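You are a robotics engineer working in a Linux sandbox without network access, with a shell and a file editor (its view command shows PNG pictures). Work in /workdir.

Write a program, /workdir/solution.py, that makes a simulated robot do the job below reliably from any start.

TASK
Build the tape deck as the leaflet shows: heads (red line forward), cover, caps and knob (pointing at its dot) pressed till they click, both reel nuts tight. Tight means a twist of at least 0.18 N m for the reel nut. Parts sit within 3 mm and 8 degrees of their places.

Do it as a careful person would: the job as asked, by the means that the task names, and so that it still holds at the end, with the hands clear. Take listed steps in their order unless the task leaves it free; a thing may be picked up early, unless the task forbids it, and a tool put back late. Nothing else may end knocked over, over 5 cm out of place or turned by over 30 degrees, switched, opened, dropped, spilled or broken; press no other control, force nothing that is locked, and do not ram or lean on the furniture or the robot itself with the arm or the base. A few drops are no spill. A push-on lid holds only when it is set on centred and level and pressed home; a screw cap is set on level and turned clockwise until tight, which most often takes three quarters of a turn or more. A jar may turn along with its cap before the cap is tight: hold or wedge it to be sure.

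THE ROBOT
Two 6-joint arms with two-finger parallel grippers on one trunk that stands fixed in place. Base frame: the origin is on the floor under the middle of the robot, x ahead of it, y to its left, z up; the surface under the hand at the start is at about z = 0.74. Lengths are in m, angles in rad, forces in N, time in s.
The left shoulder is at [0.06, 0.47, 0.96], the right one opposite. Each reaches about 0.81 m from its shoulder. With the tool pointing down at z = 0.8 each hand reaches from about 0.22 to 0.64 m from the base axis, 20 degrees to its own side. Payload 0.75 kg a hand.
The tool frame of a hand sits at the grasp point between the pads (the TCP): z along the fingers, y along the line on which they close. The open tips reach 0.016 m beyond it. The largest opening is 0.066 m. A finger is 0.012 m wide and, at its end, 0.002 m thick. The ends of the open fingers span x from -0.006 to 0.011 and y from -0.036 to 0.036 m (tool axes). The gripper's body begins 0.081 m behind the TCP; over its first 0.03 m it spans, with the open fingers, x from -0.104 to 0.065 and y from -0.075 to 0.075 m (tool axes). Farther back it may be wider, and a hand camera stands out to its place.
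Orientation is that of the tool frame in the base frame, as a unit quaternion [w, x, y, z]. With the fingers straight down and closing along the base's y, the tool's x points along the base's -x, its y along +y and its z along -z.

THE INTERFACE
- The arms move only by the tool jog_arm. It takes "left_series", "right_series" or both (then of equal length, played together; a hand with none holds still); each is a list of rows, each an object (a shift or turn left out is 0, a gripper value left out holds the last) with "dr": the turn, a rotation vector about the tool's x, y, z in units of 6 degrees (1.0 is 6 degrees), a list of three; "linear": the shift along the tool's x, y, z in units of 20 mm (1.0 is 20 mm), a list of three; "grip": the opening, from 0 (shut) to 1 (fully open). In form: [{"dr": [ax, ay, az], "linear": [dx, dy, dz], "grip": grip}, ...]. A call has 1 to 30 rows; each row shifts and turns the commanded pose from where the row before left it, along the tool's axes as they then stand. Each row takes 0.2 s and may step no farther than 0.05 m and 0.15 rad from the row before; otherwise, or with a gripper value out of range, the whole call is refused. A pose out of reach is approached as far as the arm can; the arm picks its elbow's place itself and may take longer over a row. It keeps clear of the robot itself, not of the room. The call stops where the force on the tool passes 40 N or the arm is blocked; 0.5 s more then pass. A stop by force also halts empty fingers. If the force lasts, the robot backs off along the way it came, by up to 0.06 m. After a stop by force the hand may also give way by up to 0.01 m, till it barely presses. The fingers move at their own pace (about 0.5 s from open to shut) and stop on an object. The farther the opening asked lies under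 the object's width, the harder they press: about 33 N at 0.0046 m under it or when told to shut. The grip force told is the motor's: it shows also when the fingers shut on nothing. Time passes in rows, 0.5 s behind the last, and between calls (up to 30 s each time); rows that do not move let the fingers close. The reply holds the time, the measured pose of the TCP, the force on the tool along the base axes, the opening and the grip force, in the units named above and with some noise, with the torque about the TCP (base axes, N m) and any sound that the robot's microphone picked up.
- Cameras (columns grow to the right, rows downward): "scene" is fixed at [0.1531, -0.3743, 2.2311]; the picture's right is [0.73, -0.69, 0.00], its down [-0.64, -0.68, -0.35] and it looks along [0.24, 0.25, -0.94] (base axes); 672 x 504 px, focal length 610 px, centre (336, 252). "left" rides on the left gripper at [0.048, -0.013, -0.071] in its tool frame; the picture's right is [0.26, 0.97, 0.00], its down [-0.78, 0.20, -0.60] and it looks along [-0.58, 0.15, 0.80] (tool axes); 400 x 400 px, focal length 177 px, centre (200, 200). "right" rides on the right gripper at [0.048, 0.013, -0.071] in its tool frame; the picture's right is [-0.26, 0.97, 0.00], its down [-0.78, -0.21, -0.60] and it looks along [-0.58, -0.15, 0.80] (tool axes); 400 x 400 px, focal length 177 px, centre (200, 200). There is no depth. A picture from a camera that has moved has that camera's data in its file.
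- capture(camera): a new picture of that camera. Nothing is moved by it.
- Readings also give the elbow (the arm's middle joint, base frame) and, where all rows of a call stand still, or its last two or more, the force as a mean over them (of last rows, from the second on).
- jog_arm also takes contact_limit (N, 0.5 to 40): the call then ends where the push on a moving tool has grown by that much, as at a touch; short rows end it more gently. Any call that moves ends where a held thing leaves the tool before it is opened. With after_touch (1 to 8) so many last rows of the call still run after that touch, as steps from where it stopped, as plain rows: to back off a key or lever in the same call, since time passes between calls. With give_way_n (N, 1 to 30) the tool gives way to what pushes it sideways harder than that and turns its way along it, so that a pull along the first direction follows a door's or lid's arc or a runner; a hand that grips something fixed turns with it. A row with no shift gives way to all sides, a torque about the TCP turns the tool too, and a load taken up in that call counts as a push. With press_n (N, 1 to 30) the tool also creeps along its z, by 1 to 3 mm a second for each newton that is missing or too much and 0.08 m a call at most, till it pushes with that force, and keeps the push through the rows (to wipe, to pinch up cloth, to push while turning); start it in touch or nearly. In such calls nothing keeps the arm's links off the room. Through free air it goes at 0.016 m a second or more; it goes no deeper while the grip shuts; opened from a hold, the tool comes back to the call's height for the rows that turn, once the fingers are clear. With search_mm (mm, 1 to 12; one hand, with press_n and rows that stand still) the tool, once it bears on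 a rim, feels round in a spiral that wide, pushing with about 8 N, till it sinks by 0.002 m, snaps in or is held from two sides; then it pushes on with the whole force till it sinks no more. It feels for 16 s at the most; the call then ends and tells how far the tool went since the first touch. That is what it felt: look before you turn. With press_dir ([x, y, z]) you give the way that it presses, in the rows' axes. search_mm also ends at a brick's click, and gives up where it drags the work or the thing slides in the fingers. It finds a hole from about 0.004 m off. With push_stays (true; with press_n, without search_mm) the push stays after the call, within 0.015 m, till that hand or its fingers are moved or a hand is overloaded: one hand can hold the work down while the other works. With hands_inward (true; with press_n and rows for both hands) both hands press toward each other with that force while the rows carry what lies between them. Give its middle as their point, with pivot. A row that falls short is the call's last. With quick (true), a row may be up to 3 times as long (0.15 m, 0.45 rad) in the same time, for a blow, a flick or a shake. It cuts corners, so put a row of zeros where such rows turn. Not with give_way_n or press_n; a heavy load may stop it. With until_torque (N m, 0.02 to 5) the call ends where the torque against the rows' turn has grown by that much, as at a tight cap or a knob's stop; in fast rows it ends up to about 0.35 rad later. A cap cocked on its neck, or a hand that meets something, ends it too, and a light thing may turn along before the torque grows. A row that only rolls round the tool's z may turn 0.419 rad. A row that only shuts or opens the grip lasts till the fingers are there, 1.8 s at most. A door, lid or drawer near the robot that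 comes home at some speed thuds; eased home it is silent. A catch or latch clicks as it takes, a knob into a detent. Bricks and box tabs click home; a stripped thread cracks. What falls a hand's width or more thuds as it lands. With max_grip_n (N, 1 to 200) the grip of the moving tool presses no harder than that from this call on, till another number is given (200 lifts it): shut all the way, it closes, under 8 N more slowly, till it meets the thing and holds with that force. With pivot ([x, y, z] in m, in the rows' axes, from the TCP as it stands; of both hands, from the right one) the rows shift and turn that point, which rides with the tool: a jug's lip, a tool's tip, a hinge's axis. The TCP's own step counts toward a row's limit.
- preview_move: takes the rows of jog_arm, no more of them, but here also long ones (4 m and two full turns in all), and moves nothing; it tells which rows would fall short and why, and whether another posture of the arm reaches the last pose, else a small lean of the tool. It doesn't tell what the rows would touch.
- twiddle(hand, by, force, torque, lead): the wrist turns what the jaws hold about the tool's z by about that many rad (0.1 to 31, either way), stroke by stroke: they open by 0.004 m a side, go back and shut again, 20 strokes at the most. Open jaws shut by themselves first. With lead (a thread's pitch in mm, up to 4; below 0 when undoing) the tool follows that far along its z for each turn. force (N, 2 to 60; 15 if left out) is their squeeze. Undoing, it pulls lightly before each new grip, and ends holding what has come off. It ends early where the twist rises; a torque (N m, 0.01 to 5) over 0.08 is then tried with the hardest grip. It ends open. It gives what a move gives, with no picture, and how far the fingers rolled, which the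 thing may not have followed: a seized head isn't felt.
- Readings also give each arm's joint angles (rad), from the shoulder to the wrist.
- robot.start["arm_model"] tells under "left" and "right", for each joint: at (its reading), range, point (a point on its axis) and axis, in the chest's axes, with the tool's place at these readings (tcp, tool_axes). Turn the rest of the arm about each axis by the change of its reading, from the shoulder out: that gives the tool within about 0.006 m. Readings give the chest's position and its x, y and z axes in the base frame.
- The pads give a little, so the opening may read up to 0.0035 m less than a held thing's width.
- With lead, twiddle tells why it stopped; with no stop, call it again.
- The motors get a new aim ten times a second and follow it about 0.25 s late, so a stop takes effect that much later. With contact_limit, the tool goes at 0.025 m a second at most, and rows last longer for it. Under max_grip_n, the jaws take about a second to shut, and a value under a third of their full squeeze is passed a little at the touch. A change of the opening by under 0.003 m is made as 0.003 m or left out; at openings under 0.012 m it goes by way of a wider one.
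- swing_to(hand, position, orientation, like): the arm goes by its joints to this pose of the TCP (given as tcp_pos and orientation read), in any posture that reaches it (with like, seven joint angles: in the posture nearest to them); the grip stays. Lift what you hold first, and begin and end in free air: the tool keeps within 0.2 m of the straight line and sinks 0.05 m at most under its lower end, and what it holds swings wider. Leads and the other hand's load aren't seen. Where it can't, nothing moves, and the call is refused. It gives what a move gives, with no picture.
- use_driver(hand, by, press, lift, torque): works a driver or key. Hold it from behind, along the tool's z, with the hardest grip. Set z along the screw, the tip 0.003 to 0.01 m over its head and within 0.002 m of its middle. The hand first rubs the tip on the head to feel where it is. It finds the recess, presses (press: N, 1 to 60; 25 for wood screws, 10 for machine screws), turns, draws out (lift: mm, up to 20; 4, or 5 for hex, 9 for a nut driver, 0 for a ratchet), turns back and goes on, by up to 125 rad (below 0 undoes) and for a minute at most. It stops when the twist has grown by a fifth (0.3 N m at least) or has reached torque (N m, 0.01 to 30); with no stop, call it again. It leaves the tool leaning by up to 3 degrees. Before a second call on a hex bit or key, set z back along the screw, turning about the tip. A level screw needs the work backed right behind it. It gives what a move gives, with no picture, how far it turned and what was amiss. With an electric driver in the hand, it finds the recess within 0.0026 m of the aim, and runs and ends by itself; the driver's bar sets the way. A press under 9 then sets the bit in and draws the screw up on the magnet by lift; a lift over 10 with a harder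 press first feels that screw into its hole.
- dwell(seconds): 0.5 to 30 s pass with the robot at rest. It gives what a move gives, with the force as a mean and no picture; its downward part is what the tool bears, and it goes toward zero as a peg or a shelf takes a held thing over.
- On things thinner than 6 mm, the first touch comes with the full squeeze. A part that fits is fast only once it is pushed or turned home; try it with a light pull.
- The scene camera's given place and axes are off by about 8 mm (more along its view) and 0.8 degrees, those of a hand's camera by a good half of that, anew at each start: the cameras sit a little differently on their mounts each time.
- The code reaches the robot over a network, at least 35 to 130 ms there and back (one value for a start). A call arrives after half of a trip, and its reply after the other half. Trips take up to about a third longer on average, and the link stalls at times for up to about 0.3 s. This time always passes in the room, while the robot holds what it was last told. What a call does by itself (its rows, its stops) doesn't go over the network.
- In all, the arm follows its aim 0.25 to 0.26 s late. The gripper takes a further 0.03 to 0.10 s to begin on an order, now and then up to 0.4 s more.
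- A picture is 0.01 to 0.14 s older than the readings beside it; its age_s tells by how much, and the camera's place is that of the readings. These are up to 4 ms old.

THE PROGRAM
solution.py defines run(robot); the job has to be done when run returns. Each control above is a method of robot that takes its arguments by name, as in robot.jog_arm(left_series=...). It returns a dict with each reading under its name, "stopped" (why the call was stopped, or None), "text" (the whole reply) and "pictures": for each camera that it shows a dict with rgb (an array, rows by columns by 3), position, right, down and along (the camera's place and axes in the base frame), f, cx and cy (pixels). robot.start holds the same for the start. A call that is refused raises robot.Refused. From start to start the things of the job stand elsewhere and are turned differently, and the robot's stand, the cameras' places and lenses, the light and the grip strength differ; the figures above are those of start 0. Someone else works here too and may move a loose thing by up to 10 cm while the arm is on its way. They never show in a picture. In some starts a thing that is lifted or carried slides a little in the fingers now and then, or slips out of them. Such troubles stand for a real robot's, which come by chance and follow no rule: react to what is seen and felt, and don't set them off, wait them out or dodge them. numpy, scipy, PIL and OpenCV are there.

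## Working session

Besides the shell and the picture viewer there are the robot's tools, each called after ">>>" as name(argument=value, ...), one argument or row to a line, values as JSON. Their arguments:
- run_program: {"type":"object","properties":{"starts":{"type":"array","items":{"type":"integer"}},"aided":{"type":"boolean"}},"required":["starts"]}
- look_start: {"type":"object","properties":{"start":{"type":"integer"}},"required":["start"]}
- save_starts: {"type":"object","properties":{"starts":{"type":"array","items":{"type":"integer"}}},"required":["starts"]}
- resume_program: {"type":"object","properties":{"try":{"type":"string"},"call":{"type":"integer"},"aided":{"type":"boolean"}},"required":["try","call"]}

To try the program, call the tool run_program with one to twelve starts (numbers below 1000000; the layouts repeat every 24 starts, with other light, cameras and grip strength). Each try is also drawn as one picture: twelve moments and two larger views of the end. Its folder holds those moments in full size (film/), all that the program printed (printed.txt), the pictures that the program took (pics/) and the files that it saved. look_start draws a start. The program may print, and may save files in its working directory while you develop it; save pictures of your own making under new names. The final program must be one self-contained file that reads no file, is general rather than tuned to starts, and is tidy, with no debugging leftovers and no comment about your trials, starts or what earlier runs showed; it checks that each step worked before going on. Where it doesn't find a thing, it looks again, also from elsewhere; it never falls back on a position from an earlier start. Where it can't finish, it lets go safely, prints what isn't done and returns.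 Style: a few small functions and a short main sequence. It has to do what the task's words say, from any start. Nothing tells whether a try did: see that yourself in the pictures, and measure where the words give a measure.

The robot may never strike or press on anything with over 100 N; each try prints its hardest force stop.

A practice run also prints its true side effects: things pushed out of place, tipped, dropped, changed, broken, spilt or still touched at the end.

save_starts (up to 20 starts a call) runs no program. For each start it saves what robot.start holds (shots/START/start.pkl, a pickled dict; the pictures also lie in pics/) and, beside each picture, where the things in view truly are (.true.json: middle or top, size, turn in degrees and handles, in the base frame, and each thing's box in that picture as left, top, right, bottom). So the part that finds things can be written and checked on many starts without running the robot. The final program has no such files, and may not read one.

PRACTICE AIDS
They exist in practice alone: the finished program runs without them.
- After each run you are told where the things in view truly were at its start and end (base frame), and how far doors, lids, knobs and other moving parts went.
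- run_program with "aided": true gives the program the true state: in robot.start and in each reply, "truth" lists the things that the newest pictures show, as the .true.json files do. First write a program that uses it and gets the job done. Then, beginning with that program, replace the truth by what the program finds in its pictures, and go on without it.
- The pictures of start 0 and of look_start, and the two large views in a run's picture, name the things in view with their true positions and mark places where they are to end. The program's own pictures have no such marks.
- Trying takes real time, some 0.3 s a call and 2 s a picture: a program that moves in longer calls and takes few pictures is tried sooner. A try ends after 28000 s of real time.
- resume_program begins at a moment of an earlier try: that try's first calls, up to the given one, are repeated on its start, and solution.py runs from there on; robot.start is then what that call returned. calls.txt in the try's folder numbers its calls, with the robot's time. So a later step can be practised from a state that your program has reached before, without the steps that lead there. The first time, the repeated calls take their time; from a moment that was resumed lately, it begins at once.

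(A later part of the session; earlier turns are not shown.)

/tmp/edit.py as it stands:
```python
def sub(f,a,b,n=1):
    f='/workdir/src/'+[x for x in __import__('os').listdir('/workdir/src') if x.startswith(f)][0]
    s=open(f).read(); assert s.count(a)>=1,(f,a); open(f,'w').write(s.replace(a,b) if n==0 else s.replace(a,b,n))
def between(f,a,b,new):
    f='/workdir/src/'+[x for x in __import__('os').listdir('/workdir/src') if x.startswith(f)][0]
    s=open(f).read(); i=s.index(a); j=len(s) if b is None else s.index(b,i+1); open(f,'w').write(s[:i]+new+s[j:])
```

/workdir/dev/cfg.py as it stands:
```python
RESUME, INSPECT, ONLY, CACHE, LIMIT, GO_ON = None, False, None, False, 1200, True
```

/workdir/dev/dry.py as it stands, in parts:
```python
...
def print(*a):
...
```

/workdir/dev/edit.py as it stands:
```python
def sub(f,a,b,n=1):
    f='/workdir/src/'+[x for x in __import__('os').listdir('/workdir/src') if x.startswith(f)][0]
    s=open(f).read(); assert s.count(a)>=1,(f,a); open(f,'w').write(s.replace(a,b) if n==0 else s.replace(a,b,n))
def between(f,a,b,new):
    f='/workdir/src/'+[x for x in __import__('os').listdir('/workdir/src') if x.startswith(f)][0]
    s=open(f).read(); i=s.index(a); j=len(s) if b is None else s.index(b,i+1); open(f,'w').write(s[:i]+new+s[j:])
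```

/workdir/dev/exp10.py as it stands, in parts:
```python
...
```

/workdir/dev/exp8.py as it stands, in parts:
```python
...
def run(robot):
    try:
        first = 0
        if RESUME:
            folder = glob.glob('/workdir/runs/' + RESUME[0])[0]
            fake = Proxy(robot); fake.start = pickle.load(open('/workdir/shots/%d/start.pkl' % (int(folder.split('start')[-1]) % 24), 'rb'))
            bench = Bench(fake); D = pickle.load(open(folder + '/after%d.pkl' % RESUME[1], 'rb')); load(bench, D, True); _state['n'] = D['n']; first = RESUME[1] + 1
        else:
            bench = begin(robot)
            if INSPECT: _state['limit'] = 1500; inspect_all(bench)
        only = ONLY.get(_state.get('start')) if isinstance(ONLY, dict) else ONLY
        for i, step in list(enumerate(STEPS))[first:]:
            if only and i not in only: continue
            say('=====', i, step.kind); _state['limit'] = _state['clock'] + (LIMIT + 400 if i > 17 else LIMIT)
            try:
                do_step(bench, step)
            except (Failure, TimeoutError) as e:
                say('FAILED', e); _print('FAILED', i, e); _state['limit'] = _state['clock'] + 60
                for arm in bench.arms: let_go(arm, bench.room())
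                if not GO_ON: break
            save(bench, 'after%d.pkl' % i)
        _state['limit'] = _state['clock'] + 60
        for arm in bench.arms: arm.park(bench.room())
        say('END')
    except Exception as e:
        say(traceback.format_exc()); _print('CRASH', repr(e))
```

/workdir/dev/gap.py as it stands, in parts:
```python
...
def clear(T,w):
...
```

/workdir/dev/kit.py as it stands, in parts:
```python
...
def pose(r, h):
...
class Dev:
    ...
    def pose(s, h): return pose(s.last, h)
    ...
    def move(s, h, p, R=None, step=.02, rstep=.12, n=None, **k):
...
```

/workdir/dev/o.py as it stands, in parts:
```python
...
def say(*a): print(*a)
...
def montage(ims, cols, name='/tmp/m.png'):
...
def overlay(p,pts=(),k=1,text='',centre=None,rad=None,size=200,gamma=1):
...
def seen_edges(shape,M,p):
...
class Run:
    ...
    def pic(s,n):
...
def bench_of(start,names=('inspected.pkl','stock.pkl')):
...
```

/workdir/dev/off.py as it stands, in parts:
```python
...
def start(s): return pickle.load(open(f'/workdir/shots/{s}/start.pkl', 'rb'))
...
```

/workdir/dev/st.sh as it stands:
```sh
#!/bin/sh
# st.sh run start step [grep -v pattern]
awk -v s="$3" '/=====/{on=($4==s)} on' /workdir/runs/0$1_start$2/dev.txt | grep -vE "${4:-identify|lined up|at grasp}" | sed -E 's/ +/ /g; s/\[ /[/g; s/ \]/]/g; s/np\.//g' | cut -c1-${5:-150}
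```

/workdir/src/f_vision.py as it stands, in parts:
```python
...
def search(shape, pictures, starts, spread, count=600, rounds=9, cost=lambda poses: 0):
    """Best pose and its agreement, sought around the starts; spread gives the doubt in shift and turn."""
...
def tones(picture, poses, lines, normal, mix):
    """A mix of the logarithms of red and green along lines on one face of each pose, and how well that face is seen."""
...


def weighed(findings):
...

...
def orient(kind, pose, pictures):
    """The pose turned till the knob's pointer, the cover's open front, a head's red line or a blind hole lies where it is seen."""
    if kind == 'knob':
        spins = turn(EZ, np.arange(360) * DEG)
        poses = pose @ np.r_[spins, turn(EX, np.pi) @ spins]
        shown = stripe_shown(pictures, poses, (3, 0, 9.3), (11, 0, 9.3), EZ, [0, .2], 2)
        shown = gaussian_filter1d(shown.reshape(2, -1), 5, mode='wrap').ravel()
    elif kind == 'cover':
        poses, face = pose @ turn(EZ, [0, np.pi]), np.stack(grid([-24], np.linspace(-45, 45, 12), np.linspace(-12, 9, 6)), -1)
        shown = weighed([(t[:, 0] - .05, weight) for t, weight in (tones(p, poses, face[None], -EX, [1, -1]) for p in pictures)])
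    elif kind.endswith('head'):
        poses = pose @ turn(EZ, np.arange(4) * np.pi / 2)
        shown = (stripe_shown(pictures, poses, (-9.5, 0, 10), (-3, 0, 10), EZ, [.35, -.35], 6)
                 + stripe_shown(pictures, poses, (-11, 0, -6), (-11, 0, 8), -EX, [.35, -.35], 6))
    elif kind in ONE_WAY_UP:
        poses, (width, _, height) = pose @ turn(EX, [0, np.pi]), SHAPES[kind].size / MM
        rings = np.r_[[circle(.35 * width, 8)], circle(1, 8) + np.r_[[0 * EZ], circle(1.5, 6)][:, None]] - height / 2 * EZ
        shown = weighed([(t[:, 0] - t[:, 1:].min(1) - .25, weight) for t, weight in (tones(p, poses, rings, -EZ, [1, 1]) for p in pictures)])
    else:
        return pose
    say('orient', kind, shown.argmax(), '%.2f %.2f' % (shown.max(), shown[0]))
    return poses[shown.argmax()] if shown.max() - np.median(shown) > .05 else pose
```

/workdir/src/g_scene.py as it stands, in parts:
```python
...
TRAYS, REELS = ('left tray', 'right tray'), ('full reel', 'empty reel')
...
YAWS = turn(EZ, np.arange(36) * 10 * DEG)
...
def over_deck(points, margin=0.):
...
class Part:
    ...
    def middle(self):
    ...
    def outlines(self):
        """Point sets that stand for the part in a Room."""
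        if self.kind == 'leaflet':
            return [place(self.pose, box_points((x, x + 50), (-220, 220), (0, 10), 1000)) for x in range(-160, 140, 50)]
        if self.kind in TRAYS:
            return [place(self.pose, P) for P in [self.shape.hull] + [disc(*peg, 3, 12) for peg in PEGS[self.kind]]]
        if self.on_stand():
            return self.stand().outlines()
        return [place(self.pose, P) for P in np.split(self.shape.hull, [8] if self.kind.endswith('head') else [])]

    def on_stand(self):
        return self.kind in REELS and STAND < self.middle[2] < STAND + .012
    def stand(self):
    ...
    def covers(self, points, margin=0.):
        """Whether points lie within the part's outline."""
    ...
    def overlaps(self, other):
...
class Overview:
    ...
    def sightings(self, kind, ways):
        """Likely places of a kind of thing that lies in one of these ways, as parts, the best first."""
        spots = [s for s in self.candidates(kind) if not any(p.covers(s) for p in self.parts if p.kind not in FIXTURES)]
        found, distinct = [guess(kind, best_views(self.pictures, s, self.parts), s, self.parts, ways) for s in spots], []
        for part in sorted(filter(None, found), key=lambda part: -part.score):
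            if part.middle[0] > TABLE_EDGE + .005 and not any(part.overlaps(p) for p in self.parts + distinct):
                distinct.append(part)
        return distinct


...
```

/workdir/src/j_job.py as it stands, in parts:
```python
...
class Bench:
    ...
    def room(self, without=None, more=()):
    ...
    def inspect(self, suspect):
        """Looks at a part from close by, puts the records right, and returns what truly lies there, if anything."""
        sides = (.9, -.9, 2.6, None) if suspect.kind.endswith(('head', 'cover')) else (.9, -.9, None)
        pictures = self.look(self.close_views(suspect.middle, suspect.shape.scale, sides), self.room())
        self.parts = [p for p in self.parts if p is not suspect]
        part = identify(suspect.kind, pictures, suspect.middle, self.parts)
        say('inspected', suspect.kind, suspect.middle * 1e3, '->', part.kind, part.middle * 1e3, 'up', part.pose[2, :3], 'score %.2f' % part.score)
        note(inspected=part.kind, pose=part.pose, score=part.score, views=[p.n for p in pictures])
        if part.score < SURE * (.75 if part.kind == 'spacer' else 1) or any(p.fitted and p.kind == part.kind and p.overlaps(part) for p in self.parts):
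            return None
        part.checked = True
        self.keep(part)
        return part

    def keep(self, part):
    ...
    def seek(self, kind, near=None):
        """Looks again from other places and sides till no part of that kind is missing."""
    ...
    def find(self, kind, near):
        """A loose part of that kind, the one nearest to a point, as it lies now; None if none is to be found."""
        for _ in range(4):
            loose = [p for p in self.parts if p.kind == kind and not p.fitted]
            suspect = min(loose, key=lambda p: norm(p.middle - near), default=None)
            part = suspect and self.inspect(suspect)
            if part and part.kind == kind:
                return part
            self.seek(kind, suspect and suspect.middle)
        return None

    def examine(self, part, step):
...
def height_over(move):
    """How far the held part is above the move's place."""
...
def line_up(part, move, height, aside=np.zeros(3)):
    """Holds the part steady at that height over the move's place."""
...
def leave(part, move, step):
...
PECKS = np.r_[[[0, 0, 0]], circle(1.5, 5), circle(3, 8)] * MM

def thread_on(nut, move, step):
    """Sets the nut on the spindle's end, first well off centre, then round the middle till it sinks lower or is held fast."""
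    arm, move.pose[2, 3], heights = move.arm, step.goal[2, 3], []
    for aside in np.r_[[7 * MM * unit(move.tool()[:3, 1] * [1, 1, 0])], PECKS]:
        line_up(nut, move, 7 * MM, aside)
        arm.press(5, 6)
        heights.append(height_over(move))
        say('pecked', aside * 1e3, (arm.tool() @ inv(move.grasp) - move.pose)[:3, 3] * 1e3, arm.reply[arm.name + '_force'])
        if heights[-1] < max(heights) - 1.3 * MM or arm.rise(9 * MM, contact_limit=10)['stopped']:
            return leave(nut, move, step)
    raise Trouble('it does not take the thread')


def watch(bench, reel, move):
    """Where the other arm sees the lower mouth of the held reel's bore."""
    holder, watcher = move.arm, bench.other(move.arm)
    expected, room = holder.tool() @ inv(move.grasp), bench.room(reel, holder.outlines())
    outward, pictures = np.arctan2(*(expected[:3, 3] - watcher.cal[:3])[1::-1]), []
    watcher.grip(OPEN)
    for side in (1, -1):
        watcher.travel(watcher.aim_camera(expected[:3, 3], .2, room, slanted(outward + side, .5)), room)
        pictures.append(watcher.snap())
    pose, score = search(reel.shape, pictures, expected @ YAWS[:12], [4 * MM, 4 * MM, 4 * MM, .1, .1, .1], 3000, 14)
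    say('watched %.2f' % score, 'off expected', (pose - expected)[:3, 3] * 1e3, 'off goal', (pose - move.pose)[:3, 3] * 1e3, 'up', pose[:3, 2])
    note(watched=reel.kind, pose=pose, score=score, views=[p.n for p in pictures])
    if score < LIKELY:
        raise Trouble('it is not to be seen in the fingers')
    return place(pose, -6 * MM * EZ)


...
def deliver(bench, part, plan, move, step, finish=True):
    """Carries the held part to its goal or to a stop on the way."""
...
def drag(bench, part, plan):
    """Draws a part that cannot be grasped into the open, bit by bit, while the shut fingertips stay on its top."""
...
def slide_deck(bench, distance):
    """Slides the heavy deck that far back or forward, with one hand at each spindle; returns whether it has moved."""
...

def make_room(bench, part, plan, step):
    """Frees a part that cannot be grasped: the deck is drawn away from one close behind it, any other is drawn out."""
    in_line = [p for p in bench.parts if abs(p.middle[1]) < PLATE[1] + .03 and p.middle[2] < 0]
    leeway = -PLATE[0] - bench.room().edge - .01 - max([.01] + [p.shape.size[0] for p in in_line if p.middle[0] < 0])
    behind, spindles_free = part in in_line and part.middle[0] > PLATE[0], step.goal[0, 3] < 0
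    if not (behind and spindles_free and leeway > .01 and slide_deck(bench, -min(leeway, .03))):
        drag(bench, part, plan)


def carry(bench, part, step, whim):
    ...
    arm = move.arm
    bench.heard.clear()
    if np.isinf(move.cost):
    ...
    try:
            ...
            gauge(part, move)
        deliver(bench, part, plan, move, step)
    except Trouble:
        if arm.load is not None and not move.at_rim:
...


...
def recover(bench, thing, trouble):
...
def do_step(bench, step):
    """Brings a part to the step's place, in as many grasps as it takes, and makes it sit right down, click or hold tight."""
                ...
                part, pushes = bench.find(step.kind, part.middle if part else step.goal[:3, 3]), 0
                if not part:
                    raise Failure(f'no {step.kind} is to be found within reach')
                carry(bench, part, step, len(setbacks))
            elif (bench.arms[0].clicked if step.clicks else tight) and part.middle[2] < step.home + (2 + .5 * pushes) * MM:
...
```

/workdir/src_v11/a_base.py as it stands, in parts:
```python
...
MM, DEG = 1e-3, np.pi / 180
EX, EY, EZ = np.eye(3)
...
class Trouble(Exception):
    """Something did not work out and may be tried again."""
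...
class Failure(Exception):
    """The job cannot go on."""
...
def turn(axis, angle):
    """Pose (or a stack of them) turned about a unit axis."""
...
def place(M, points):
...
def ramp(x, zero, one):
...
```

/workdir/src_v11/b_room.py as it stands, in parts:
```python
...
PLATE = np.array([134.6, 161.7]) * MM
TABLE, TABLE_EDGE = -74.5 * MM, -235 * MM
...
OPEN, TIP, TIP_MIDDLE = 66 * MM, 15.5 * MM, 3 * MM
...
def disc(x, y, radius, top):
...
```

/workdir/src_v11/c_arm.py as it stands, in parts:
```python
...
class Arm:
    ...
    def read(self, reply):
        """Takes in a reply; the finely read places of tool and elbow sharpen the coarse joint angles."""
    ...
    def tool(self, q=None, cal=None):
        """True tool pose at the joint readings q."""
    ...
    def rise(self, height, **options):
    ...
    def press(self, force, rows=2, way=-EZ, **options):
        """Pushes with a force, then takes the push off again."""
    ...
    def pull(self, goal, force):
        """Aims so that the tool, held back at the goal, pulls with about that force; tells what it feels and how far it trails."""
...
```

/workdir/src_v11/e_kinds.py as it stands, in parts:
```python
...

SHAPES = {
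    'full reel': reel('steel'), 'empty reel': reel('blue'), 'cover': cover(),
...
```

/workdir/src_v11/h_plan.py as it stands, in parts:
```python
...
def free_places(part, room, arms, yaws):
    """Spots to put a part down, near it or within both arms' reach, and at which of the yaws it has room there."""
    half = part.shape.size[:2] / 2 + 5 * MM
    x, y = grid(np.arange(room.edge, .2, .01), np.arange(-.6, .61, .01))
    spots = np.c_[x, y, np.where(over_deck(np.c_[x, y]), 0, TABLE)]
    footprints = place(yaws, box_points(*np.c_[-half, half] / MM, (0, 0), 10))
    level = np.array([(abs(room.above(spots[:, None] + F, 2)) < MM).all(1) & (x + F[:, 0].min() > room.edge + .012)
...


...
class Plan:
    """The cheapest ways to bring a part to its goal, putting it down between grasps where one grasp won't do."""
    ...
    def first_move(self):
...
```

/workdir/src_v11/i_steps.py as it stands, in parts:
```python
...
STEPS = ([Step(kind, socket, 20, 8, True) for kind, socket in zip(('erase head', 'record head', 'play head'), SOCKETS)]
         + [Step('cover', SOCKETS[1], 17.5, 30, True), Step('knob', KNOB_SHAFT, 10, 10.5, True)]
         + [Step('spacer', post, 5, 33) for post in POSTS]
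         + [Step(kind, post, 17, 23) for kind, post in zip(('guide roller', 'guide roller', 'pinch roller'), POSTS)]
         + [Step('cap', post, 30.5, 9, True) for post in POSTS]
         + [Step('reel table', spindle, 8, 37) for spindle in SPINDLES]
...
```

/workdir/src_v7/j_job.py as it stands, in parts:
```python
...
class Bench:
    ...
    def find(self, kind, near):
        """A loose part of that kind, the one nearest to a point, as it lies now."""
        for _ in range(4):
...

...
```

```bash
cd /workdir; cat src/b_*.py; sed -n 1,128p src/a_base.py
```

```text
# ---------------------------------------------------------------- the deck, the gripper and room to move

PLATE = np.array([134.6, 161.7]) * MM
TABLE, TABLE_EDGE = -74.5 * MM, -235 * MM
GUIDE_POSTS, PINCH_POST, CAPSTAN = [(-40, 138), (-40, -138)], (-92, -94), (-69, -94)
SPINDLES, KNOB_SHAFT, SOCKETS = [(58, 80), (58, -80)], (-103, 124.5), [(-68, 49), (-68, 12), (-68, -25)]
OPEN, TIP, TIP_MIDDLE = 66 * MM, 15.5 * MM, 3 * MM
PLATFORM = np.array([.11, -.13])    # front and top of the robot's platform, from a shoulder


def box_points(xs, ys, zs, step=1000):
    """Points on the faces of a box given in mm."""
    axes = [np.linspace(a, b, int(np.ceil((b - a) / s)) + 1) for (a, b), s in zip((xs, ys, zs), np.broadcast_to(step, 3))]
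    P = np.stack(grid(*axes), -1)
    return P[((P == P.min(0)) | (P == P.max(0))).any(1)] * MM


def finger_points(width):
    """Points on both fingers at an opening, shape (2, n, 3)."""
    z = np.array([15.5, 12, 8, 3, -3, -10, -18, -27, -37, -50, -64])
    back = np.minimum(15.5 - z, 67)
    low, high, inner, outer = -2 - .38 * back, 8 + .3 * back, .08 * back, 2 + .39 * back
    P = np.concatenate([np.c_[low + a * (high - low), width / 2 / MM + y, z] for a in (0, .3, .7, 1) for y in (inner, outer)])
    return np.stack([P, P * [1, -1, 1]]) * MM


BODY = np.concatenate([box_points((-18, 18), (-75, 75), (-100, -76), (18, 14, 24)),
                       box_points((40, 65), (-28, 28), (-100, -80), (13, 14, 20)),
                       box_points((-35, 25), (-25, 25), (-220, -110), (60, 25, 28)),
                       place(shift(-.106, 0, -.099) @ turn(EY, 25 * DEG), box_points((0, 66), (-25, 25), (-25, 0), (17, 13, 25)))])
HULL = np.r_[BODY[::3], box_points((-35, 25), (-25, 25), (-230, -220)), finger_points(OPEN)[:, [11, 18, 20, 77, 84, 86]].reshape(-1, 3)]


def clear_of_self(tools):
    """Whether the gripper keeps off the arm's own column and platform, for tool poses in the shoulder's frame."""
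    x, y, z = np.moveaxis(place(tools, HULL), -1, 0)
    column = x ** 2 + y ** 2 + np.maximum(z + .03, 0) ** 2
    platform = np.maximum(x - PLATFORM[0], 0) ** 2 + np.maximum(z - PLATFORM[1], 0) ** 2
    return ((column > .11 ** 2) & (platform > .014 ** 2)).all(-1)


class Room:
    """Height maps of all that the gripper must keep off."""
    CELL, HALF = 1.5 * MM, np.array([.6, .85])

    def __init__(self, solids, roofs=(), edge=TABLE_EDGE):
        """Solids are point sets, taken as their outlines from above at their greatest height; roofs have room below."""
        self.roofs, self.edge, heights = roofs, edge, np.full(np.int32(2 * self.HALF / self.CELL), TABLE, np.float32)
        for points in sorted(solids, key=lambda P: P[:, 2].max()):
            outline = cv2.convexHull(np.int32(((points[:, :2] + self.HALF) / self.CELL)[:, ::-1] * 16 - 8))
            cv2.fillConvexPoly(heights, outline, float(points[:, 2].max()), cv2.LINE_8, 4)
        self.maps = {k: cv2.dilate(heights, np.ones((2 * k + 1,) * 2)) for k in (0, 1, 2, 6)}

    def above(self, points, margin):
        """Height of points over what lies within a margin of so many cells."""
        x, y, z = (np.float32(points[..., k]) for k in range(3))
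        heights = self.maps[margin]
        i, j = (np.clip(np.int32((a + np.float32(half)) / self.CELL), 0, n - 1) for a, half, n in zip((x, y), self.HALF, heights.shape))
        free = z - heights.take(i * heights.shape[1] + j)
        for (a, b, level), radius, half in self.roofs:
            under = (x - a) ** 2 + (y - b) ** 2 < (radius + margin * self.CELL) ** 2
            free[under] = np.minimum(free[under], abs(z[under] - level) - half)
        return free

    def fingers(self, tools, width, margin=1):
        return self.above(place(tools, finger_points(width).reshape(-1, 3)), margin).min(-1)

    def body(self, tools, margin=2):
        return self.above(place(tools, BODY), margin).min(-1)

    def clearance(self, tools, width, load=None):
        """Least height of the gripper (and of the points it carries) over things, for each tool pose."""
        free = np.minimum(self.fingers(tools, width), self.body(tools))
        return free if load is None else np.minimum(free, self.above(place(tools, load), 1).min(-1))


def block(xs, ys, top):
    return box_points(xs, ys, (top - 1, top))


def disc(x, y, radius, top):
    a = np.arange(16) * np.pi / 8
    return np.c_[x + radius * np.cos(a), y + radius * np.sin(a), np.full(16, top)] * MM


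DECK = ([block((-135, 135), (-170, 170), 0), block((-88, -48), (-46, 70), 10), disc(*CAPSTAN, 4, 25),
         disc(*KNOB_SHAFT, 3, 12)] + [disc(*p, 3, 33) for p in GUIDE_POSTS + [PINCH_POST]]
        + [disc(*p, 4, 37) for p in SPINDLES])
"""Builds the tape deck with two arms, guided by their hand cameras.

All places are kept in the deck's frame: origin in the middle of its top plate, x to the back, y to the left, z up.
"""
import re
from contextlib import suppress
from itertools import product

import cv2
import numpy as np
from numpy.linalg import inv, norm
from scipy.ndimage import gaussian_filter1d
from scipy.spatial.transform import Rotation

cv2.setNumThreads(1)
MM, DEG = 1e-3, np.pi / 180
EX, EY, EZ = np.eye(3)
RANDOM = np.random.default_rng(0)


class Trouble(Exception):
    """Something did not work out and may be tried again."""


class Unreachable(Trouble):
    """Neither hand can get at a thing."""


class Failure(Exception):
    """The job cannot go on."""


# ---------------------------------------------------------------- poses

def frame(R=np.eye(3), p=(0, 0, 0)):
    """Pose matrix (or a stack of them) from rotation and position."""
    R, p = np.asarray(R), np.asarray(p)
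    M = np.zeros(np.broadcast_shapes(R.shape[:-2], p.shape[:-1]) + (4, 4))
    M[..., :3, :3], M[..., :3, 3], M[..., 3, 3] = R, p, 1
    return M


def turn(axis, angle):
    """Pose (or a stack of them) turned about a unit axis."""
    K, a = np.cross(np.eye(3), axis), np.asarray(angle, float)[..., None, None]
    return frame(np.eye(3) + np.sin(a) * K + (1 - np.cos(a)) * (K @ K))


def shift(x=0., y=0., z=0.):
    return frame(p=np.stack(np.broadcast_arrays(x, y, z), -1))


def twist(x):
    """Pose from a shift and a rotation vector."""
    return frame(cv2.Rodrigues(np.array(x[3:6], float))[0], x[:3])


def untwist(M):
    return np.r_[M[:3, 3], Rotation.from_matrix(M[:3, :3]).as_rotvec()]


def place(M, points):
    return np.asarray(points) @ np.swapaxes(M[..., :3, :3], -1, -2) + (M[..., None, :3, 3] if M.ndim > 2 else M[:3, 3])


def unit(v):
    return v / (norm(v, axis=-1, keepdims=True) + 1e-12)


def angle_between(a, b):
    return np.arccos(np.clip((unit(a) * unit(b)).sum(-1), -1, 1))


def ramp(x, zero, one):
    return np.clip((x - zero) / (one - zero), 0, 1)


def grid(*axes):
    """All combinations of the axes' values, one flat array for each axis."""
    return [g.ravel() for g in np.meshgrid(*axes, indexing='ij')]


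def slopes(function, x, step=1e-5):
    """Value and Jacobian of a vector function."""
    y = function(x)
    return y, np.stack([(function(x + d) - y) / step for d in np.eye(len(x)) * step], -1)


# ---------------------------------------------------------------- kinematics (shoulder frame, right arm's signs)

ELBOW, FOREARM, HAND = np.array([.0595, 0, .3]), .3, .2
LOW = np.array([-1.6, -1.7, .25, -2.97, -1.65, -2.97])
HIGH = np.array([1.6, 1.17, 2.85, 2.97, 1.65, 2.97])


def links(q):
    """Poses of elbow and tool."""
    q = np.moveaxis(q, -1, 0)
    elbow = turn(EZ, q[0]) @ turn(EY, q[1]) @ frame(p=ELBOW)
    wrist = elbow @ turn(EY, q[2]) @ shift(z=FOREARM)
    return elbow, wrist @ turn(EZ, q[3]) @ turn(EY, q[4]) @ turn(EZ, q[5]) @ shift(z=HAND)


def strain(q):
    """Cost of a posture: a stretched elbow, a straight wrist or a joint near its limit."""
    cost = (2 * ramp(q[..., 2], .8, .3) + 2 * ramp(abs(q[..., 4]), .35, .1)
            + ramp(np.minimum(q - LOW, HIGH - q).min(-1), .2, 0))
    return np.nan_to_num(cost, nan=np.inf)


def forward(q):
    return links(q)[1]


def inverse(M):
    """Joint angles for both wrist postures, shape (..., 2, 6); NaN where out of reach."""
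    w = M[..., :3, 3] - HAND * M[..., :3, 2]
    upper, bend = norm(ELBOW), np.arctan2(ELBOW[0], ELBOW[2])
    cos = ((w * w).sum(-1) - upper ** 2 - FOREARM ** 2) / (2 * upper * FOREARM)
    e = np.arccos(np.where(abs(cos) <= 1, cos, np.nan))
    q1, q3 = np.arctan2(w[..., 1], w[..., 0]), e + bend
    q2 = (np.arctan2(norm(w[..., :2], axis=-1), w[..., 2]) - bend
          - np.arctan2(FOREARM * np.sin(e), upper + FOREARM * np.cos(e)))
    W = turn(EY, -q2 - q3) @ turn(EZ, -q1) @ M
    return np.stack([np.stack([q1, q2, q3, np.arctan2(s * W[..., 1, 2], s * W[..., 0, 2]),
                               s * np.arccos(np.clip(W[..., 2, 2], -1, 1)),
                               np.arctan2(s * W[..., 2, 1], -s * W[..., 2, 0])], -1) for s in (1, -1)], -2)
```

```bash
cd /workdir; cat > /tmp/e.py <<'E'
exec(open('/workdir/dev/edit.py').read())
sub('f_', '''        shown = weighed([(t[:, 0] - t[:, 1:].min(1) - .25, weight) for t, weight in (tones(p, poses, rings, -EZ, [1, 1]) for p in pictures)])''',
'''        least = .22 + .6 * ramp(poses[:, 2, 2], 0, -1)
        shown = weighed([(t[:, 0] - t[:, 1:].min(1) - least, weight) for t, weight in (tones(p, poses, rings, -EZ, [1, 1]) for p in pictures)])''')
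between('j_', 'def thread_on(', 'def watch(', '''def thread_on(nut, move, step):
    """Sets the nut on the spindle's end, at and round the middle, till it stays there under a light pull."""
    arm, move.pose[2, 3] = move.arm, step.goal[2, 3]
    for aside in PECKS:
        line_up(nut, move, 7 * MM, aside)
        arm.press(5, 6)
        height = height_over(move)
        say('pecked', aside * 1e3, (arm.tool() @ inv(move.grasp) - move.pose)[:3, 3] * 1e3, arm.reply[arm.name + '_force'])
        arm.rise(12 * MM, contact_limit=10)
        say('pulled', '%.1f' % ((height_over(move) - height) * 1e3), arm.reply[arm.name + '_force'], arm.reply['stopped'] and 'stopped')
        if height_over(move) < height + 2.5 * MM:
            return leave(nut, move, step)
    raise Trouble('it does not take the thread')


''')
sub('g_', '''        if self.on_stand():
            return self.stand().outlines()
''', '''        if self.on_stand():
            return self.stand().outlines()
        if self.kind == 'empty reel' and self.fitted:
            return [place(self.pose, P) for P in OPEN_REEL]
''')
sub('e_', '''SHAPES = {''', '''def wedge(inner, outer, middle, half):
    """Corners of a piece of a reel's top between two radii, half so many degrees to either side of a direction."""
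    ways = turn(EZ, (middle + np.array([-half, 0, half])) * DEG)[:, :3, 0]
    return (np.r_[inner * ways, outer * ways] + 6 * EZ) * MM


OPEN_REEL = [disc(0, 0, 22, 6)] + [wedge(20, 58, a, 18.5) for a in (0, 120, 240)] + [wedge(54, 64, a, 8) for a in range(0, 360, 15)]
SHAPES = {''')
sub('j_', '''        part.checked = True
        self.keep(part)
''', '''        for reel in (p for p in self.parts if p.kind in REELS and p.fitted and p.covers(part.middle, .015)):
            reel.pose = search(reel.shape, pictures, reel.pose @ YAWS[:12], [0, 0, 0, 0, 0, .1])[0]
        part.checked = True
        self.keep(part)
''')
E
python3 /tmp/e.py; cat > /tmp/a.py <<'E'
exec(open('/workdir/dev/o.py').read())
R=Run(38,112); b=bench_of(112,('after18.pkl',))
b.parts=[p for p in b.parts if p.fitted or p.kind!='reel nut']
m=[m for m in R.meta if m['n']==1812 and 'inspected' in m][0]
pics=[R.pic(n) for n in m['views']]
nut=Part('reel nut',m['pose'],1.)
reel=[p for p in b.parts if p.kind=='empty reel'][0]; print(reel.pose, reel.covers(nut.middle,.015))
reel.pose,s=search(reel.shape, pics, reel.pose @ YAWS[:12], [0, 0, 0, 0, 0, .1]); print(reel.pose,s)
montage([overlay(p,[seen_edges(reel.shape,reel.pose,p),seen_edges(nut.shape,nut.pose,p)]) for p in pics],3)
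plan=Plan(b.arms,nut,STEPS[19],b.room(nut)); mv=plan.first_move(); print(mv.cost,mv.arm.name,mv.tool(),mv.opening)
E
OMP_NUM_THREADS=1 python3 /tmp/a.py
```

```text
[[ 0.173 -0.985  0.     0.059]
 [ 0.985  0.173  0.    -0.08 ]
 [ 0.     0.     1.     0.021]
 [ 0.     0.     0.     1.   ]] True
[[ 0.18  -0.984  0.     0.059]
 [ 0.984  0.18   0.    -0.08 ]
 [ 0.     0.     1.     0.021]
 [ 0.     0.     0.     1.   ]] 0.91291314
inf left [[-0.237  0.971 -0.     0.09 ]
 [ 0.971  0.237  0.    -0.06 ]
 [ 0.     0.    -1.     0.027]
 [ 0.     0.     0.     1.   ]] 0.028
```

View /tmp/m.png

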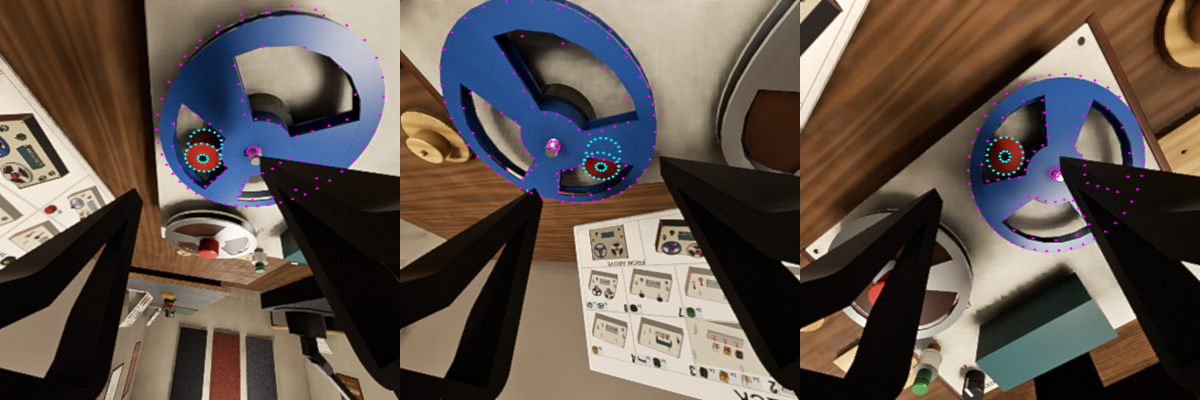

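```bash
cd /workdir; cat > /tmp/e.py <<'E'
exec(open('/workdir/dev/edit.py').read())
sub('g_', '''        if self.kind == 'empty reel' and self.fitted:
            return [place(self.pose, P) for P in OPEN_REEL]
''', '')
between('e_', 'def wedge(', 'SHAPES = {', '')
sub('j_', '''        for reel in (p for p in self.parts if p.kind in REELS and p.fitted and p.covers(part.middle, .015)):
            reel.pose = search(reel.shape, pictures, reel.pose @ YAWS[:12], [0, 0, 0, 0, 0, .1])[0]
''', '')
between('j_', 'def make_room(', '    bench.heard.clear()', '''def uncover(bench, part, reel, step):
    """Takes off the reel that a part has fallen under, puts both aside, and fits the reel again."""
    reel.fitted, refit = False, next(s for s in STEPS if s.kind == reel.kind)
    try:
        for thing, its_step in ((reel, refit), (part, step)):
            carry(bench, bench.find(thing.kind, thing.middle), its_step, 0, finish=False)
    except Trouble as trouble:
        recover(bench, part.kind, trouble)
    do_step(bench, refit)


def make_room(bench, part, plan, step):
    """Frees a part that cannot be grasped: a reel over it or the deck close before it is moved, any other is drawn out."""
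    over = [p for p in bench.parts if p.kind in REELS and p.fitted and p.covers(part.middle + .012 * EZ, .005)]
    in_line = [p for p in bench.parts if abs(p.middle[1]) < PLATE[1] + .03 and p.middle[2] < 0]
    leeway = -PLATE[0] - bench.room().edge - .01 - max([.01] + [p.shape.size[0] for p in in_line if p.middle[0] < 0])
    behind, spindles_free = part in in_line and part.middle[0] > PLATE[0], step.goal[0, 3] < 0
    if over:
        uncover(bench, part, over[0], step)
    elif not (behind and spindles_free and leeway > .01 and slide_deck(bench, -min(leeway, .03))):
        drag(bench, part, plan)


def carry(bench, part, step, whim, finish=True):
    """Takes the part one grasp further towards its goal, or only puts it aside."""
    plan = Plan(bench.arms, part, step, bench.room(part), whim)
    move = plan.first_move()
    arm = move.arm
''')
sub('j_', '''        deliver(bench, part, plan, move, step)
    except Trouble:''', '''        deliver(bench, part, plan, move, step, finish)
    except Trouble:''')
sub('j_', '''        """A loose part of that kind, the one nearest to a point, as it lies now; None if none is to be found."""''', '''        """A loose part of that kind, the one nearest to a point, as it lies now."""''')
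sub('j_', '''            self.seek(kind, suspect and suspect.middle)
        return None
''', '''            self.seek(kind, suspect and suspect.middle)
        raise Failure(f'no {kind} is to be found within reach')
''')
sub('j_', '''                if not part:
                    raise Failure(f'no {step.kind} is to be found within reach')
''', '')
E
python3 /tmp/e.py
python3 - <<'E'
s=open('/workdir/dev/exp8.py').read()
s=s.replace("_state['n'] = D['n']; first = RESUME[1] + 1","_state['n'] = RESUME[2] if len(RESUME) > 2 else D['n']; first = RESUME[1] + 1\n            for a in bench.arms: a.read(robot.start); a.opening = min(OPEN, a.width); a.load = None\n            _state['clock'] = robot.start['clock']")
open('/workdir/dev/exp8.py','w').write(s)
E
echo "RESUME = ('038_start112', 18, 1744)" > dev/exp10.py; ./build.sh dev/hooks.py dev/cfg.py dev/exp10.py dev/exp8.py; sed -n '1742,1746p' runs/038_start112/calls.txt | cut -c1-150
```

```text
2225 solution.py
1742 3617.3 s capture
1743 3620.0 s jog_arm
1744 3620.2 s capture
1745 3623.3 s jog_arm
1746 3623.5 s capture
```

>>> resume_program(
  try="038_start112",
  call=1744,
)

```text
start 112: the program ran to its end; ended at 5226 s after 878 calls; force stops 0; side effects: none; picture: runs/039_start112/film.png
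truly, at the start (base frame, m): reel table middle [0.631, 0.295, 0.748], turned -91.0 degrees; full reel middle [0.564, 0.186, 0.782], turned -102.0 degrees; reel table middle [0.715, -0.494, 0.748], turned -112.0 degrees; empty reel middle [0.544, -0.457, 0.782], turned -83.0 degrees; roller spacer middle [0.711, 0.212, 0.745], turned -9.0 degrees; guide roller middle [0.648, -0.207, 0.747], turned -26.0 degrees; roller spacer middle [0.422, 0.198, 0.757], turned 145.0 degrees; guide roller middle [0.33, -0.402, 0.753], turned 22.0 degrees; roller spacer middle [0.266, 0.18, 0.745], turned 175.0 degrees; pinch roller middle [0.509, -0.639, 0.747], turned 112.0 degrees; reel nut middle [0.396, -0.599, 0.754], turned -10.0 degrees; reel nut middle [0.498, -0.537, 0.749], turned -77.0 degrees; roller cap middle [0.303, -0.362, 0.746], turned 4.0 degrees; roller cap middle [0.278, -0.486, 0.746], turned 116.0 degrees; roller cap middle [0.319, -0.466, 0.746], turned 4.0 degrees; erase head middle [0.619, 0.086, 0.75], turned 80.0 degrees
truly, at the end (base frame, m): full reel middle [0.529, -0.075, 0.837], turned -90.0 degrees; reel table middle [0.524, -0.235, 0.823], turned 151.0 degrees; empty reel middle [0.524, -0.235, 0.841], turned -12.0 degrees; guide roller middle [0.432, -0.015, 0.832], turned -35.0 degrees; roller spacer middle [0.432, -0.015, 0.82], turned -179.0 degrees; guide roller middle [0.425, -0.291, 0.832], turned 150.0 degrees; pinch roller middle [0.375, -0.245, 0.832], turned -150.0 degrees; reel nut middle [0.57, -0.186, 0.829], turned 10.0 degrees; reel nut middle [0.529, -0.075, 0.852], turned 127.0 degrees; roller cap middle [0.432, -0.015, 0.847], turned 75.0 degrees; roller cap middle [0.374, -0.245, 0.847], turned 78.0 degrees; roller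 cap middle [0.425, -0.29, 0.847], turned 34.0 degrees; head cover middle [0.401, -0.14, 0.833], turned -91.0 degrees; speed knob middle [0.369, -0.026, 0.825], turned -95.0 degrees
FAILED 19 dev time limit
```

```bash
cd /workdir; dev/st.sh 39 112 19 'identify|lined up|at grasp|turned|orient' 170 | head -110
```

```text
1744 3620 ===== 19 reel nut
1750 3632 inspected reel nut [-61.74 -446.53 -60.5] -> reel nut [-62.91 -433.38 -63.68] up [0.46 0.89 0.05] score -0.10
1756 3641 seek reel nut 3 [-145 -104 -60] 0.42 [28 -162 -59] 0.32 [47 -164 -59] 0.32 [119 -164 -59] 0.28
1762 3653 inspected reel nut [-145.09 -104.32 -60.5] -> reel nut [-130.06 -99.24 -55.58] up [0.51 0.79 0.35] score -0.04
1768 3666 inspected reel nut [28.56 -162.88 -59.1] -> reel nut [41.89 -164.08 11.24] up [0.03 0.53 0.85] score 0.17
1774 3675 inspected reel nut [47.86 -164.95 -59.1] -> reel nut [52.29 -179.47 15.24] up [0.02 0.53 0.85] score 0.04
1780 3685 inspected reel nut [119.63 -164.31 -59.1] -> reel nut [110.23 -164.76 11.04] up [-0.05 0.52 0.85] score 0.10
1782 3688 seek reel nut 1
1823 3760 seek reel nut 18 [46 -164 -59] 0.43
1864 3832 seek reel nut 18 [89 -57 9] 1.15 [127 161 -57] 0.26 [-102 178 -57] 0.08
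1870 3846 inspected reel nut [89.7 -57.87 9.] -> reel nut [89.97 -56.74 9.] up [0. 0. -1.] score 1.05
1876 3859 inspected reel nut [89.97 -56.74 9.] -> reel nut [90.03 -56.72 9.] up [0. 0. -1.] score 1.04
1882 3870 inspected empty reel [58.82 -80.06 21.45] -> empty reel [58.28 -79.71 21.66] up [0. 0. 1.] score 1.31
1882 3870 move right tool z [-0.07 0.06 -1.] x [-0.74 0.66 0.09] way [0. 0. 1.] cost 0.2
1884 3877 hover empty reel score 1.35 moved [-0.49 -0.19 0.]
1892 3888 gripped 40.3 of 42.0 miss in tool [-0.42 -0.22 -0.25 0.69 2.07 -1.87]
1894 3889 gauge 0.84 was 0.77 shift [0.25 0.04 0.36] turn [0. 0.32 0.] w 40.3
1894 3889 next False [195. -240. -68.5] up [0. 0. 1.] tool z [0.07 0.06 -1.] cost 3.2
1896 3893 gauge 0.94 was 0.90 shift [0.29 0.03 0.11] turn [0. -0.27 0.] w 40.3
1903 3904 set down [-0.35 0.32 -1.12]
1912 3920 inspected reel nut [90.03 -56.72 9.] -> reel nut [90.23 -57.66 9.] up [0. 0. -1.] score 1.27
1912 3920 move right tool z [0.5 0.34 -0.79] x [-0.66 -0.45 -0.61] way [0. 0. 1.] cost 12.1
1914 3927 hover reel nut score 0.85 moved [-2.15 -0.31 0.]
1923 3939 gripped 26.6 of 28.0 miss in tool [0.15 -1.39 -0.24 5.86 3.03 5.36]
1925 3940 gauge 0.85 was 0.76 shift [-0.88 0.02 1.1] turn [0. -1.24 0.] w 26.6
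1925 3940 next False [105. -30. 14.] up [1. 0. 0.] tool z [-0.14 0.78 -0.61] cost 9.2
1927 3947 gauge 0.93 was 0.77 shift [-1.18 0.01 0.85] turn [0. -0.29 0.] w 26.6
1932 3954 set down [0.54 1.2 1.7]
1941 3967 inspected empty reel [195. -240. -68.5] -> empty reel [195.35 -239.54 -68.5] up [0. 0. 1.] score 1.44
1941 3967 move right tool z [0.19 0.17 -0.97] x [0.73 0.64 0.26] way [0. 0. 1.] cost 0.3
1943 3969 hover empty reel score 1.37 moved [0.39 -0.17 0.]
1949 3977 gripped 39.7 of 42.0 miss in tool [-0.25 -1. -0.68 4.71 -1.53 -1.34]
1951 3978 gauge 0.94 was 0.46 shift [2.51 0.02 1.82] turn [0. -0.78 0.] w 39.7
1951 3978 next True [58. -80. 22.] up [0. 0. 1.] tool z [0.09 -0.24 -0.97] cost 0.1
1954 3987 gauge 0.85 was 0.34 shift [1.76 0.03 1.95] turn [0. 0.55 0.] w 39.7
1959 4010 searched False [-0.87 3.44 13.26] sank
1961 4014 pressed False [-1.68 3.15 12.9] [-1.3, -0.5, 1.1]
1968 4022 examined empty reel [-0.07 0.25 1.01 0. 0. 114.68] score 1.08
1974 4033 inspected reel nut [105. -30. 14.] -> reel nut [101.67 -31.98 13.08] up [0.49 -0.87 0.06] score 0.56
1980 4046 inspected empty reel [57.93 -79.75 23.01] -> empty reel [57.95 -79.41 21.66] up [0. 0. 1.] score 1.05
1980 4046 move right tool z [0.05 0.07 -1.] x [0.57 0.82 0.09] way [0. 0. 1.] cost 0.2
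1983 4055 hover empty reel score 1.08 moved [-0.3 0.54 0.]
1994 4074 gripped 32.6 of 42.0 miss in tool [1.46 -2.31 -5.95 -4.38 5.84 -6.78]
1996 4077 PRINT Trouble with the reel nut: the fingers did not close on it properly.
1996 4077 TROUBLE the fingers did not close on it properly
2000 4081 deck 0.99 [0.11 0.34 -0. -0. 0. -0.16]
2006 4091 inspected empty reel [57.65 -78.88 21.66] -> empty reel [58.12 -79.1 21.66] up [0. 0. 1.] score 1.01
2006 4091 move right tool z [0.03 -0.08 -1.] x [0.31 -0.95 0.09] way [0. 0. 1.] cost 0.2
2009 4100 hover empty reel score 0.99 moved [-0.33 0.21 0.]
2015 4108 gripped 40.6 of 42.0 miss in tool [-0.24 0.2 0.44 1.02 0.28 4.76]
2017 4109 gauge 0.48 was 0.40 shift [0.74 -0.01 0.36] turn [0. -0.27 0.] w 40.6
2017 4109 next True [58. -80. 22.] up [0. 0. 1.] tool z [-0.02 -0.09 -1.] cost 0.1
2019 4111 gauge 0.54 was 0.43 shift [1.31 0.01 0.12] turn [0. 0.07 0.] w 40.6
2026 4126 searched False [0.11 1.04 -0.55] sank
2026 4126 pressed False [0.11 1.04 -0.55] [0.0, -0.7, 1.8]
2033 4134 examined empty reel [0.2 0.09 0.88 0. 0. 82.9] score 1.05
2035 4138 seek reel nut 1
2075 4210 seek reel nut 18 [106 -28 14] 0.56 [37 -168 -57] 0.25
2081 4223 inspected reel nut [106.26 -28.69 14.] -> reel nut [101.51 -30.41 13.1] up [0.52 -0.85 0.09] score 0.54
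2087 4237 inspected reel nut [101.51 -30.41 13.1] -> reel nut [101.09 -30.25 13.56] up [0.94 0.34 0.1] score 0.48
2093 4246 seek reel nut 3
2095 4248 seek reel nut 1 [106 -22 14] 0.49
2101 4261 inspected reel nut [106.28 -22.57 14.] -> reel nut [100.65 -30.19 14.] up [0. 1. 0.] score 0.43
2141 4334 seek reel nut 18 [46 -162 -59] 0.45
2147 4341 inspected reel nut [46.92 -162.57 -59.1] -> reel nut [38.49 -167.68 13.4] up [0.01 0.53 0.85] score 0.08
2187 4412 seek reel nut 18 [-28 159 -57] 0.24
2194 4430 inspected reel nut [-28.64 159.71 -57.87] -> reel nut [-28.75 153.08 12.32] up [-0.04 0.48 0.88] score 0.01
2238 4508 seek reel nut 18 [132 154 -60] 0.44 [107 -28 14] 0.36 [52 160 -57] 0.36
2247 4527 inspected reel nut [132.13 154.06 -60.5] -> reel nut [126.43 136.77 16.29] up [-0.18 0.43 0.88] score -0.03
2254 4540 inspected reel nut [52.41 160.65 -57.87] -> reel nut [53.9 167.92 11.48] up [-0.01 0.34 0.94] score 0.19
2258 4551 seek reel nut 1
2299 4629 seek reel nut 18 [48 -164 -59] 0.43
2305 4639 inspected reel nut [48.37 -164.17 -59.1] -> reel nut [41.97 -167.25 13.15] up [0.06 0.53 0.85] score 0.04
2345 4710 seek reel nut 18 [-59 162 -57] 0.25
2352 4726 inspected reel nut [-59.76 162.43 -57.87] -> reel nut [-57.33 148.29 2.1] up [-0.44 0.29 0.85] score 0.19
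2395 4801 seek reel nut 18 [107 -27 14] 0.38 [-8 172 -45] 0.29
2401 4813 inspected reel nut [107.34 -27.89 14.] -> reel nut [101.72 -30.11 12.3] up [0.19 -0.98 0.05] score 0.53
2407 4828 inspected reel nut [101.72 -30.11 12.3] -> reel nut [101.47 -30.56 13.55] up [0.55 -0.83 0.08] score 0.52
2413 4841 inspected empty reel [58.2 -79.91 22.88] -> empty reel [58.45 -79.82 21.66] up [0. 0. 1.] score 1.03
2413 4841 move right tool z [-0.01 -0.09 -1.] x [-0.14 -0.99 0.09] way [0. 0. 1.] cost 0.2
2415 4844 hover empty reel score 1.00 moved [-0.76 0.6 0.]
2425 4857 gripped 40.6 of 42.0 miss in tool [0.35 -0.26 3.16 -1.44 -4.66 4.55]
2427 4859 gauge 0.76 was 0.34 shift [0.94 -0.04 -4.63] turn [0. -4.48 0.] SLID w 40.6
2428 4860 PRINT Trouble with the reel nut: no place for the empty reel.
2428 4860 TROUBLE no place for the empty reel
2434 4873 deck 1.00 [0.14 -0.09 -0. -0. 0. -0.74]
2440 4884 inspected empty reel [55.58 -81.04 6.] -> empty reel [58.33 -79.63 21.66] up [0. 0. 1.] score 0.91
2440 4884 move right tool z [-0.07 0.05 -1.] x [-0.79 0.61 0.09] way [0. 0. 1.] cost 0.2
2442 4890 hover empty reel score 1.16 moved [-0.23 0.75 0.]
2449 4900 gripped 43.8 of 42.0 miss in tool [0.21 -0.96 3.05 10.17 9.12 1.18]
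2451 4901 gauge 0.50 was 0.47 shift [-0.04 -0.01 -0.49] turn [0. 0.3 0.] w 43.8
2451 4901 next True [58. -80. 22.] up [0. 0. 1.] tool z [-0.02 -0.09 -1.] cost 0.1
2453 4905 gauge 0.58 was 0.56 shift [-0.64 0.01 0.21] turn [0. 0.16 0.] w 43.8
2459 4921 searched False [0.2 -0.05 10.67] sank
2461 4925 pressed False [-0.14 0.13 8.73] [-1.4, -0.1, 2.3]
2468 4932 examined empty reel [-0.22 0.48 1.27 0. 0. 80.72] score 1.03
2470 4936 seek reel nut 1 [102 -27 14] 0.73
2476 4946 inspected reel nut [102.18 -27.72 14.] -> reel nut [100.79 -29.44 14.] up [0. -1. -0.] score 0.36
2516 5018 seek reel nut 18 [101 -29 14] 0.67 [50 -163 -59] 0.42
2522 5026 inspected reel nut [50.9 -163.71 -59.1] -> reel nut [39.54 -163.8 10.98] up [0.01 0.54 0.84] score 0.04
2562 5097 seek reel nut 18 [101 -29 14] 0.63 [15 162 -57] 0.30
2569 5118 inspected reel nut [15.4 162.49 -57.87] -> reel nut [18.12 156.21 4.18] up [-0.36 -0.28 0.89] score -0.01
2612 5194 seek reel nut 18 [107 -27 14] 0.40 [-13 172 -45] 0.28
2619 5212 inspected reel nut [-13.47 172.61 -45.86] -> reel nut [-8.12 161.18 -60.28] up [-0.02 0.94 0.34] score 0.19
2621 5222 FAILED dev time limit
2622 5226 END
```

```bash
cd /workdir; cat > /tmp/e.py <<'E'
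exec(open('/workdir/dev/edit.py').read())
sub('h_', '''    spots = np.c_[x, y, np.where(over_deck(np.c_[x, y]), 0, TABLE)]
''', '''    spots = np.c_[x, y, np.where(over_deck(np.c_[x, y]) & (part.kind != 'reel nut'), 0, TABLE)]
''')
sub('h_', '''    """Spots to put a part down, near it or within both arms' reach, and at which of the yaws it has room there."""''',
 '''    """Spots to put a part down, near it or within both arms' reach, and at which yaws it has room; a nut stays off the deck."""''')
sub('g_', '''            if part.middle[0] > TABLE_EDGE + .005 and not any(part.overlaps(p) for p in self.parts + distinct):''',
'''            impossible = part.middle[0] < TABLE_EDGE + .005 or (part.middle[2] < 0 and over_deck(part.middle, [0, .012]))
            if not impossible and not any(part.overlaps(p) for p in self.parts + distinct):''')
E
python3 /tmp/e.py; ./build.sh dev/hooks.py dev/cfg.py dev/exp10.py dev/exp8.py
```

```text
2226 solution.py
```

>>> resume_program(
  try="038_start112",
  call=1744,
)

```text
start 112: the program ran to its end; ended at 4361 s after 361 calls; force stops 0; side effects: none; picture: runs/040_start112/film.png
truly, at the start (base frame, m): reel table middle [0.631, 0.295, 0.748], turned -91.0 degrees; full reel middle [0.564, 0.186, 0.782], turned -102.0 degrees; reel table middle [0.715, -0.494, 0.748], turned -112.0 degrees; empty reel middle [0.544, -0.457, 0.782], turned -83.0 degrees; roller spacer middle [0.711, 0.212, 0.745], turned -9.0 degrees; guide roller middle [0.648, -0.207, 0.747], turned -26.0 degrees; roller spacer middle [0.422, 0.198, 0.757], turned 145.0 degrees; guide roller middle [0.33, -0.402, 0.753], turned 22.0 degrees; roller spacer middle [0.266, 0.18, 0.745], turned 175.0 degrees; pinch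 roller middle [0.509, -0.639, 0.747], turned 112.0 degrees; reel nut middle [0.396, -0.599, 0.754], turned -10.0 degrees; reel nut middle [0.498, -0.537, 0.749], turned -77.0 degrees; roller cap middle [0.303, -0.362, 0.746], turned 4.0 degrees; roller cap middle [0.278, -0.486, 0.746], turned 116.0 degrees; roller cap middle [0.319, -0.466, 0.746], turned 4.0 degrees; erase head middle [0.619, 0.086, 0.75], turned 80.0 degrees
truly, at the end (base frame, m): reel table middle [0.529, -0.075, 0.823], turned -87.0 degrees; full reel middle [0.529, -0.075, 0.837], turned -90.0 degrees; reel table middle [0.524, -0.235, 0.823], turned 160.0 degrees; empty reel middle [0.524, -0.235, 0.837], turned 127.0 degrees; guide roller middle [0.432, -0.015, 0.832], turned -35.0 degrees; roller spacer middle [0.432, -0.015, 0.82], turned -179.0 degrees; guide roller middle [0.425, -0.291, 0.832], turned 150.0 degrees; pinch roller middle [0.375, -0.245, 0.832], turned -150.0 degrees; reel nut middle [0.525, -0.235, 0.852], turned -120.0 degrees; reel nut middle [0.529, -0.075, 0.852], turned 128.0 degrees; roller cap middle [0.432, -0.015, 0.847], turned 75.0 degrees; roller cap middle [0.374, -0.245, 0.847], turned 78.0 degrees; roller cap middle [0.425, -0.29, 0.847], turned 34.0 degrees; head cover middle [0.401, -0.14, 0.833], turned -91.0 degrees; speed knob middle [0.369, -0.026, 0.825], turned -95.0 degrees
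```

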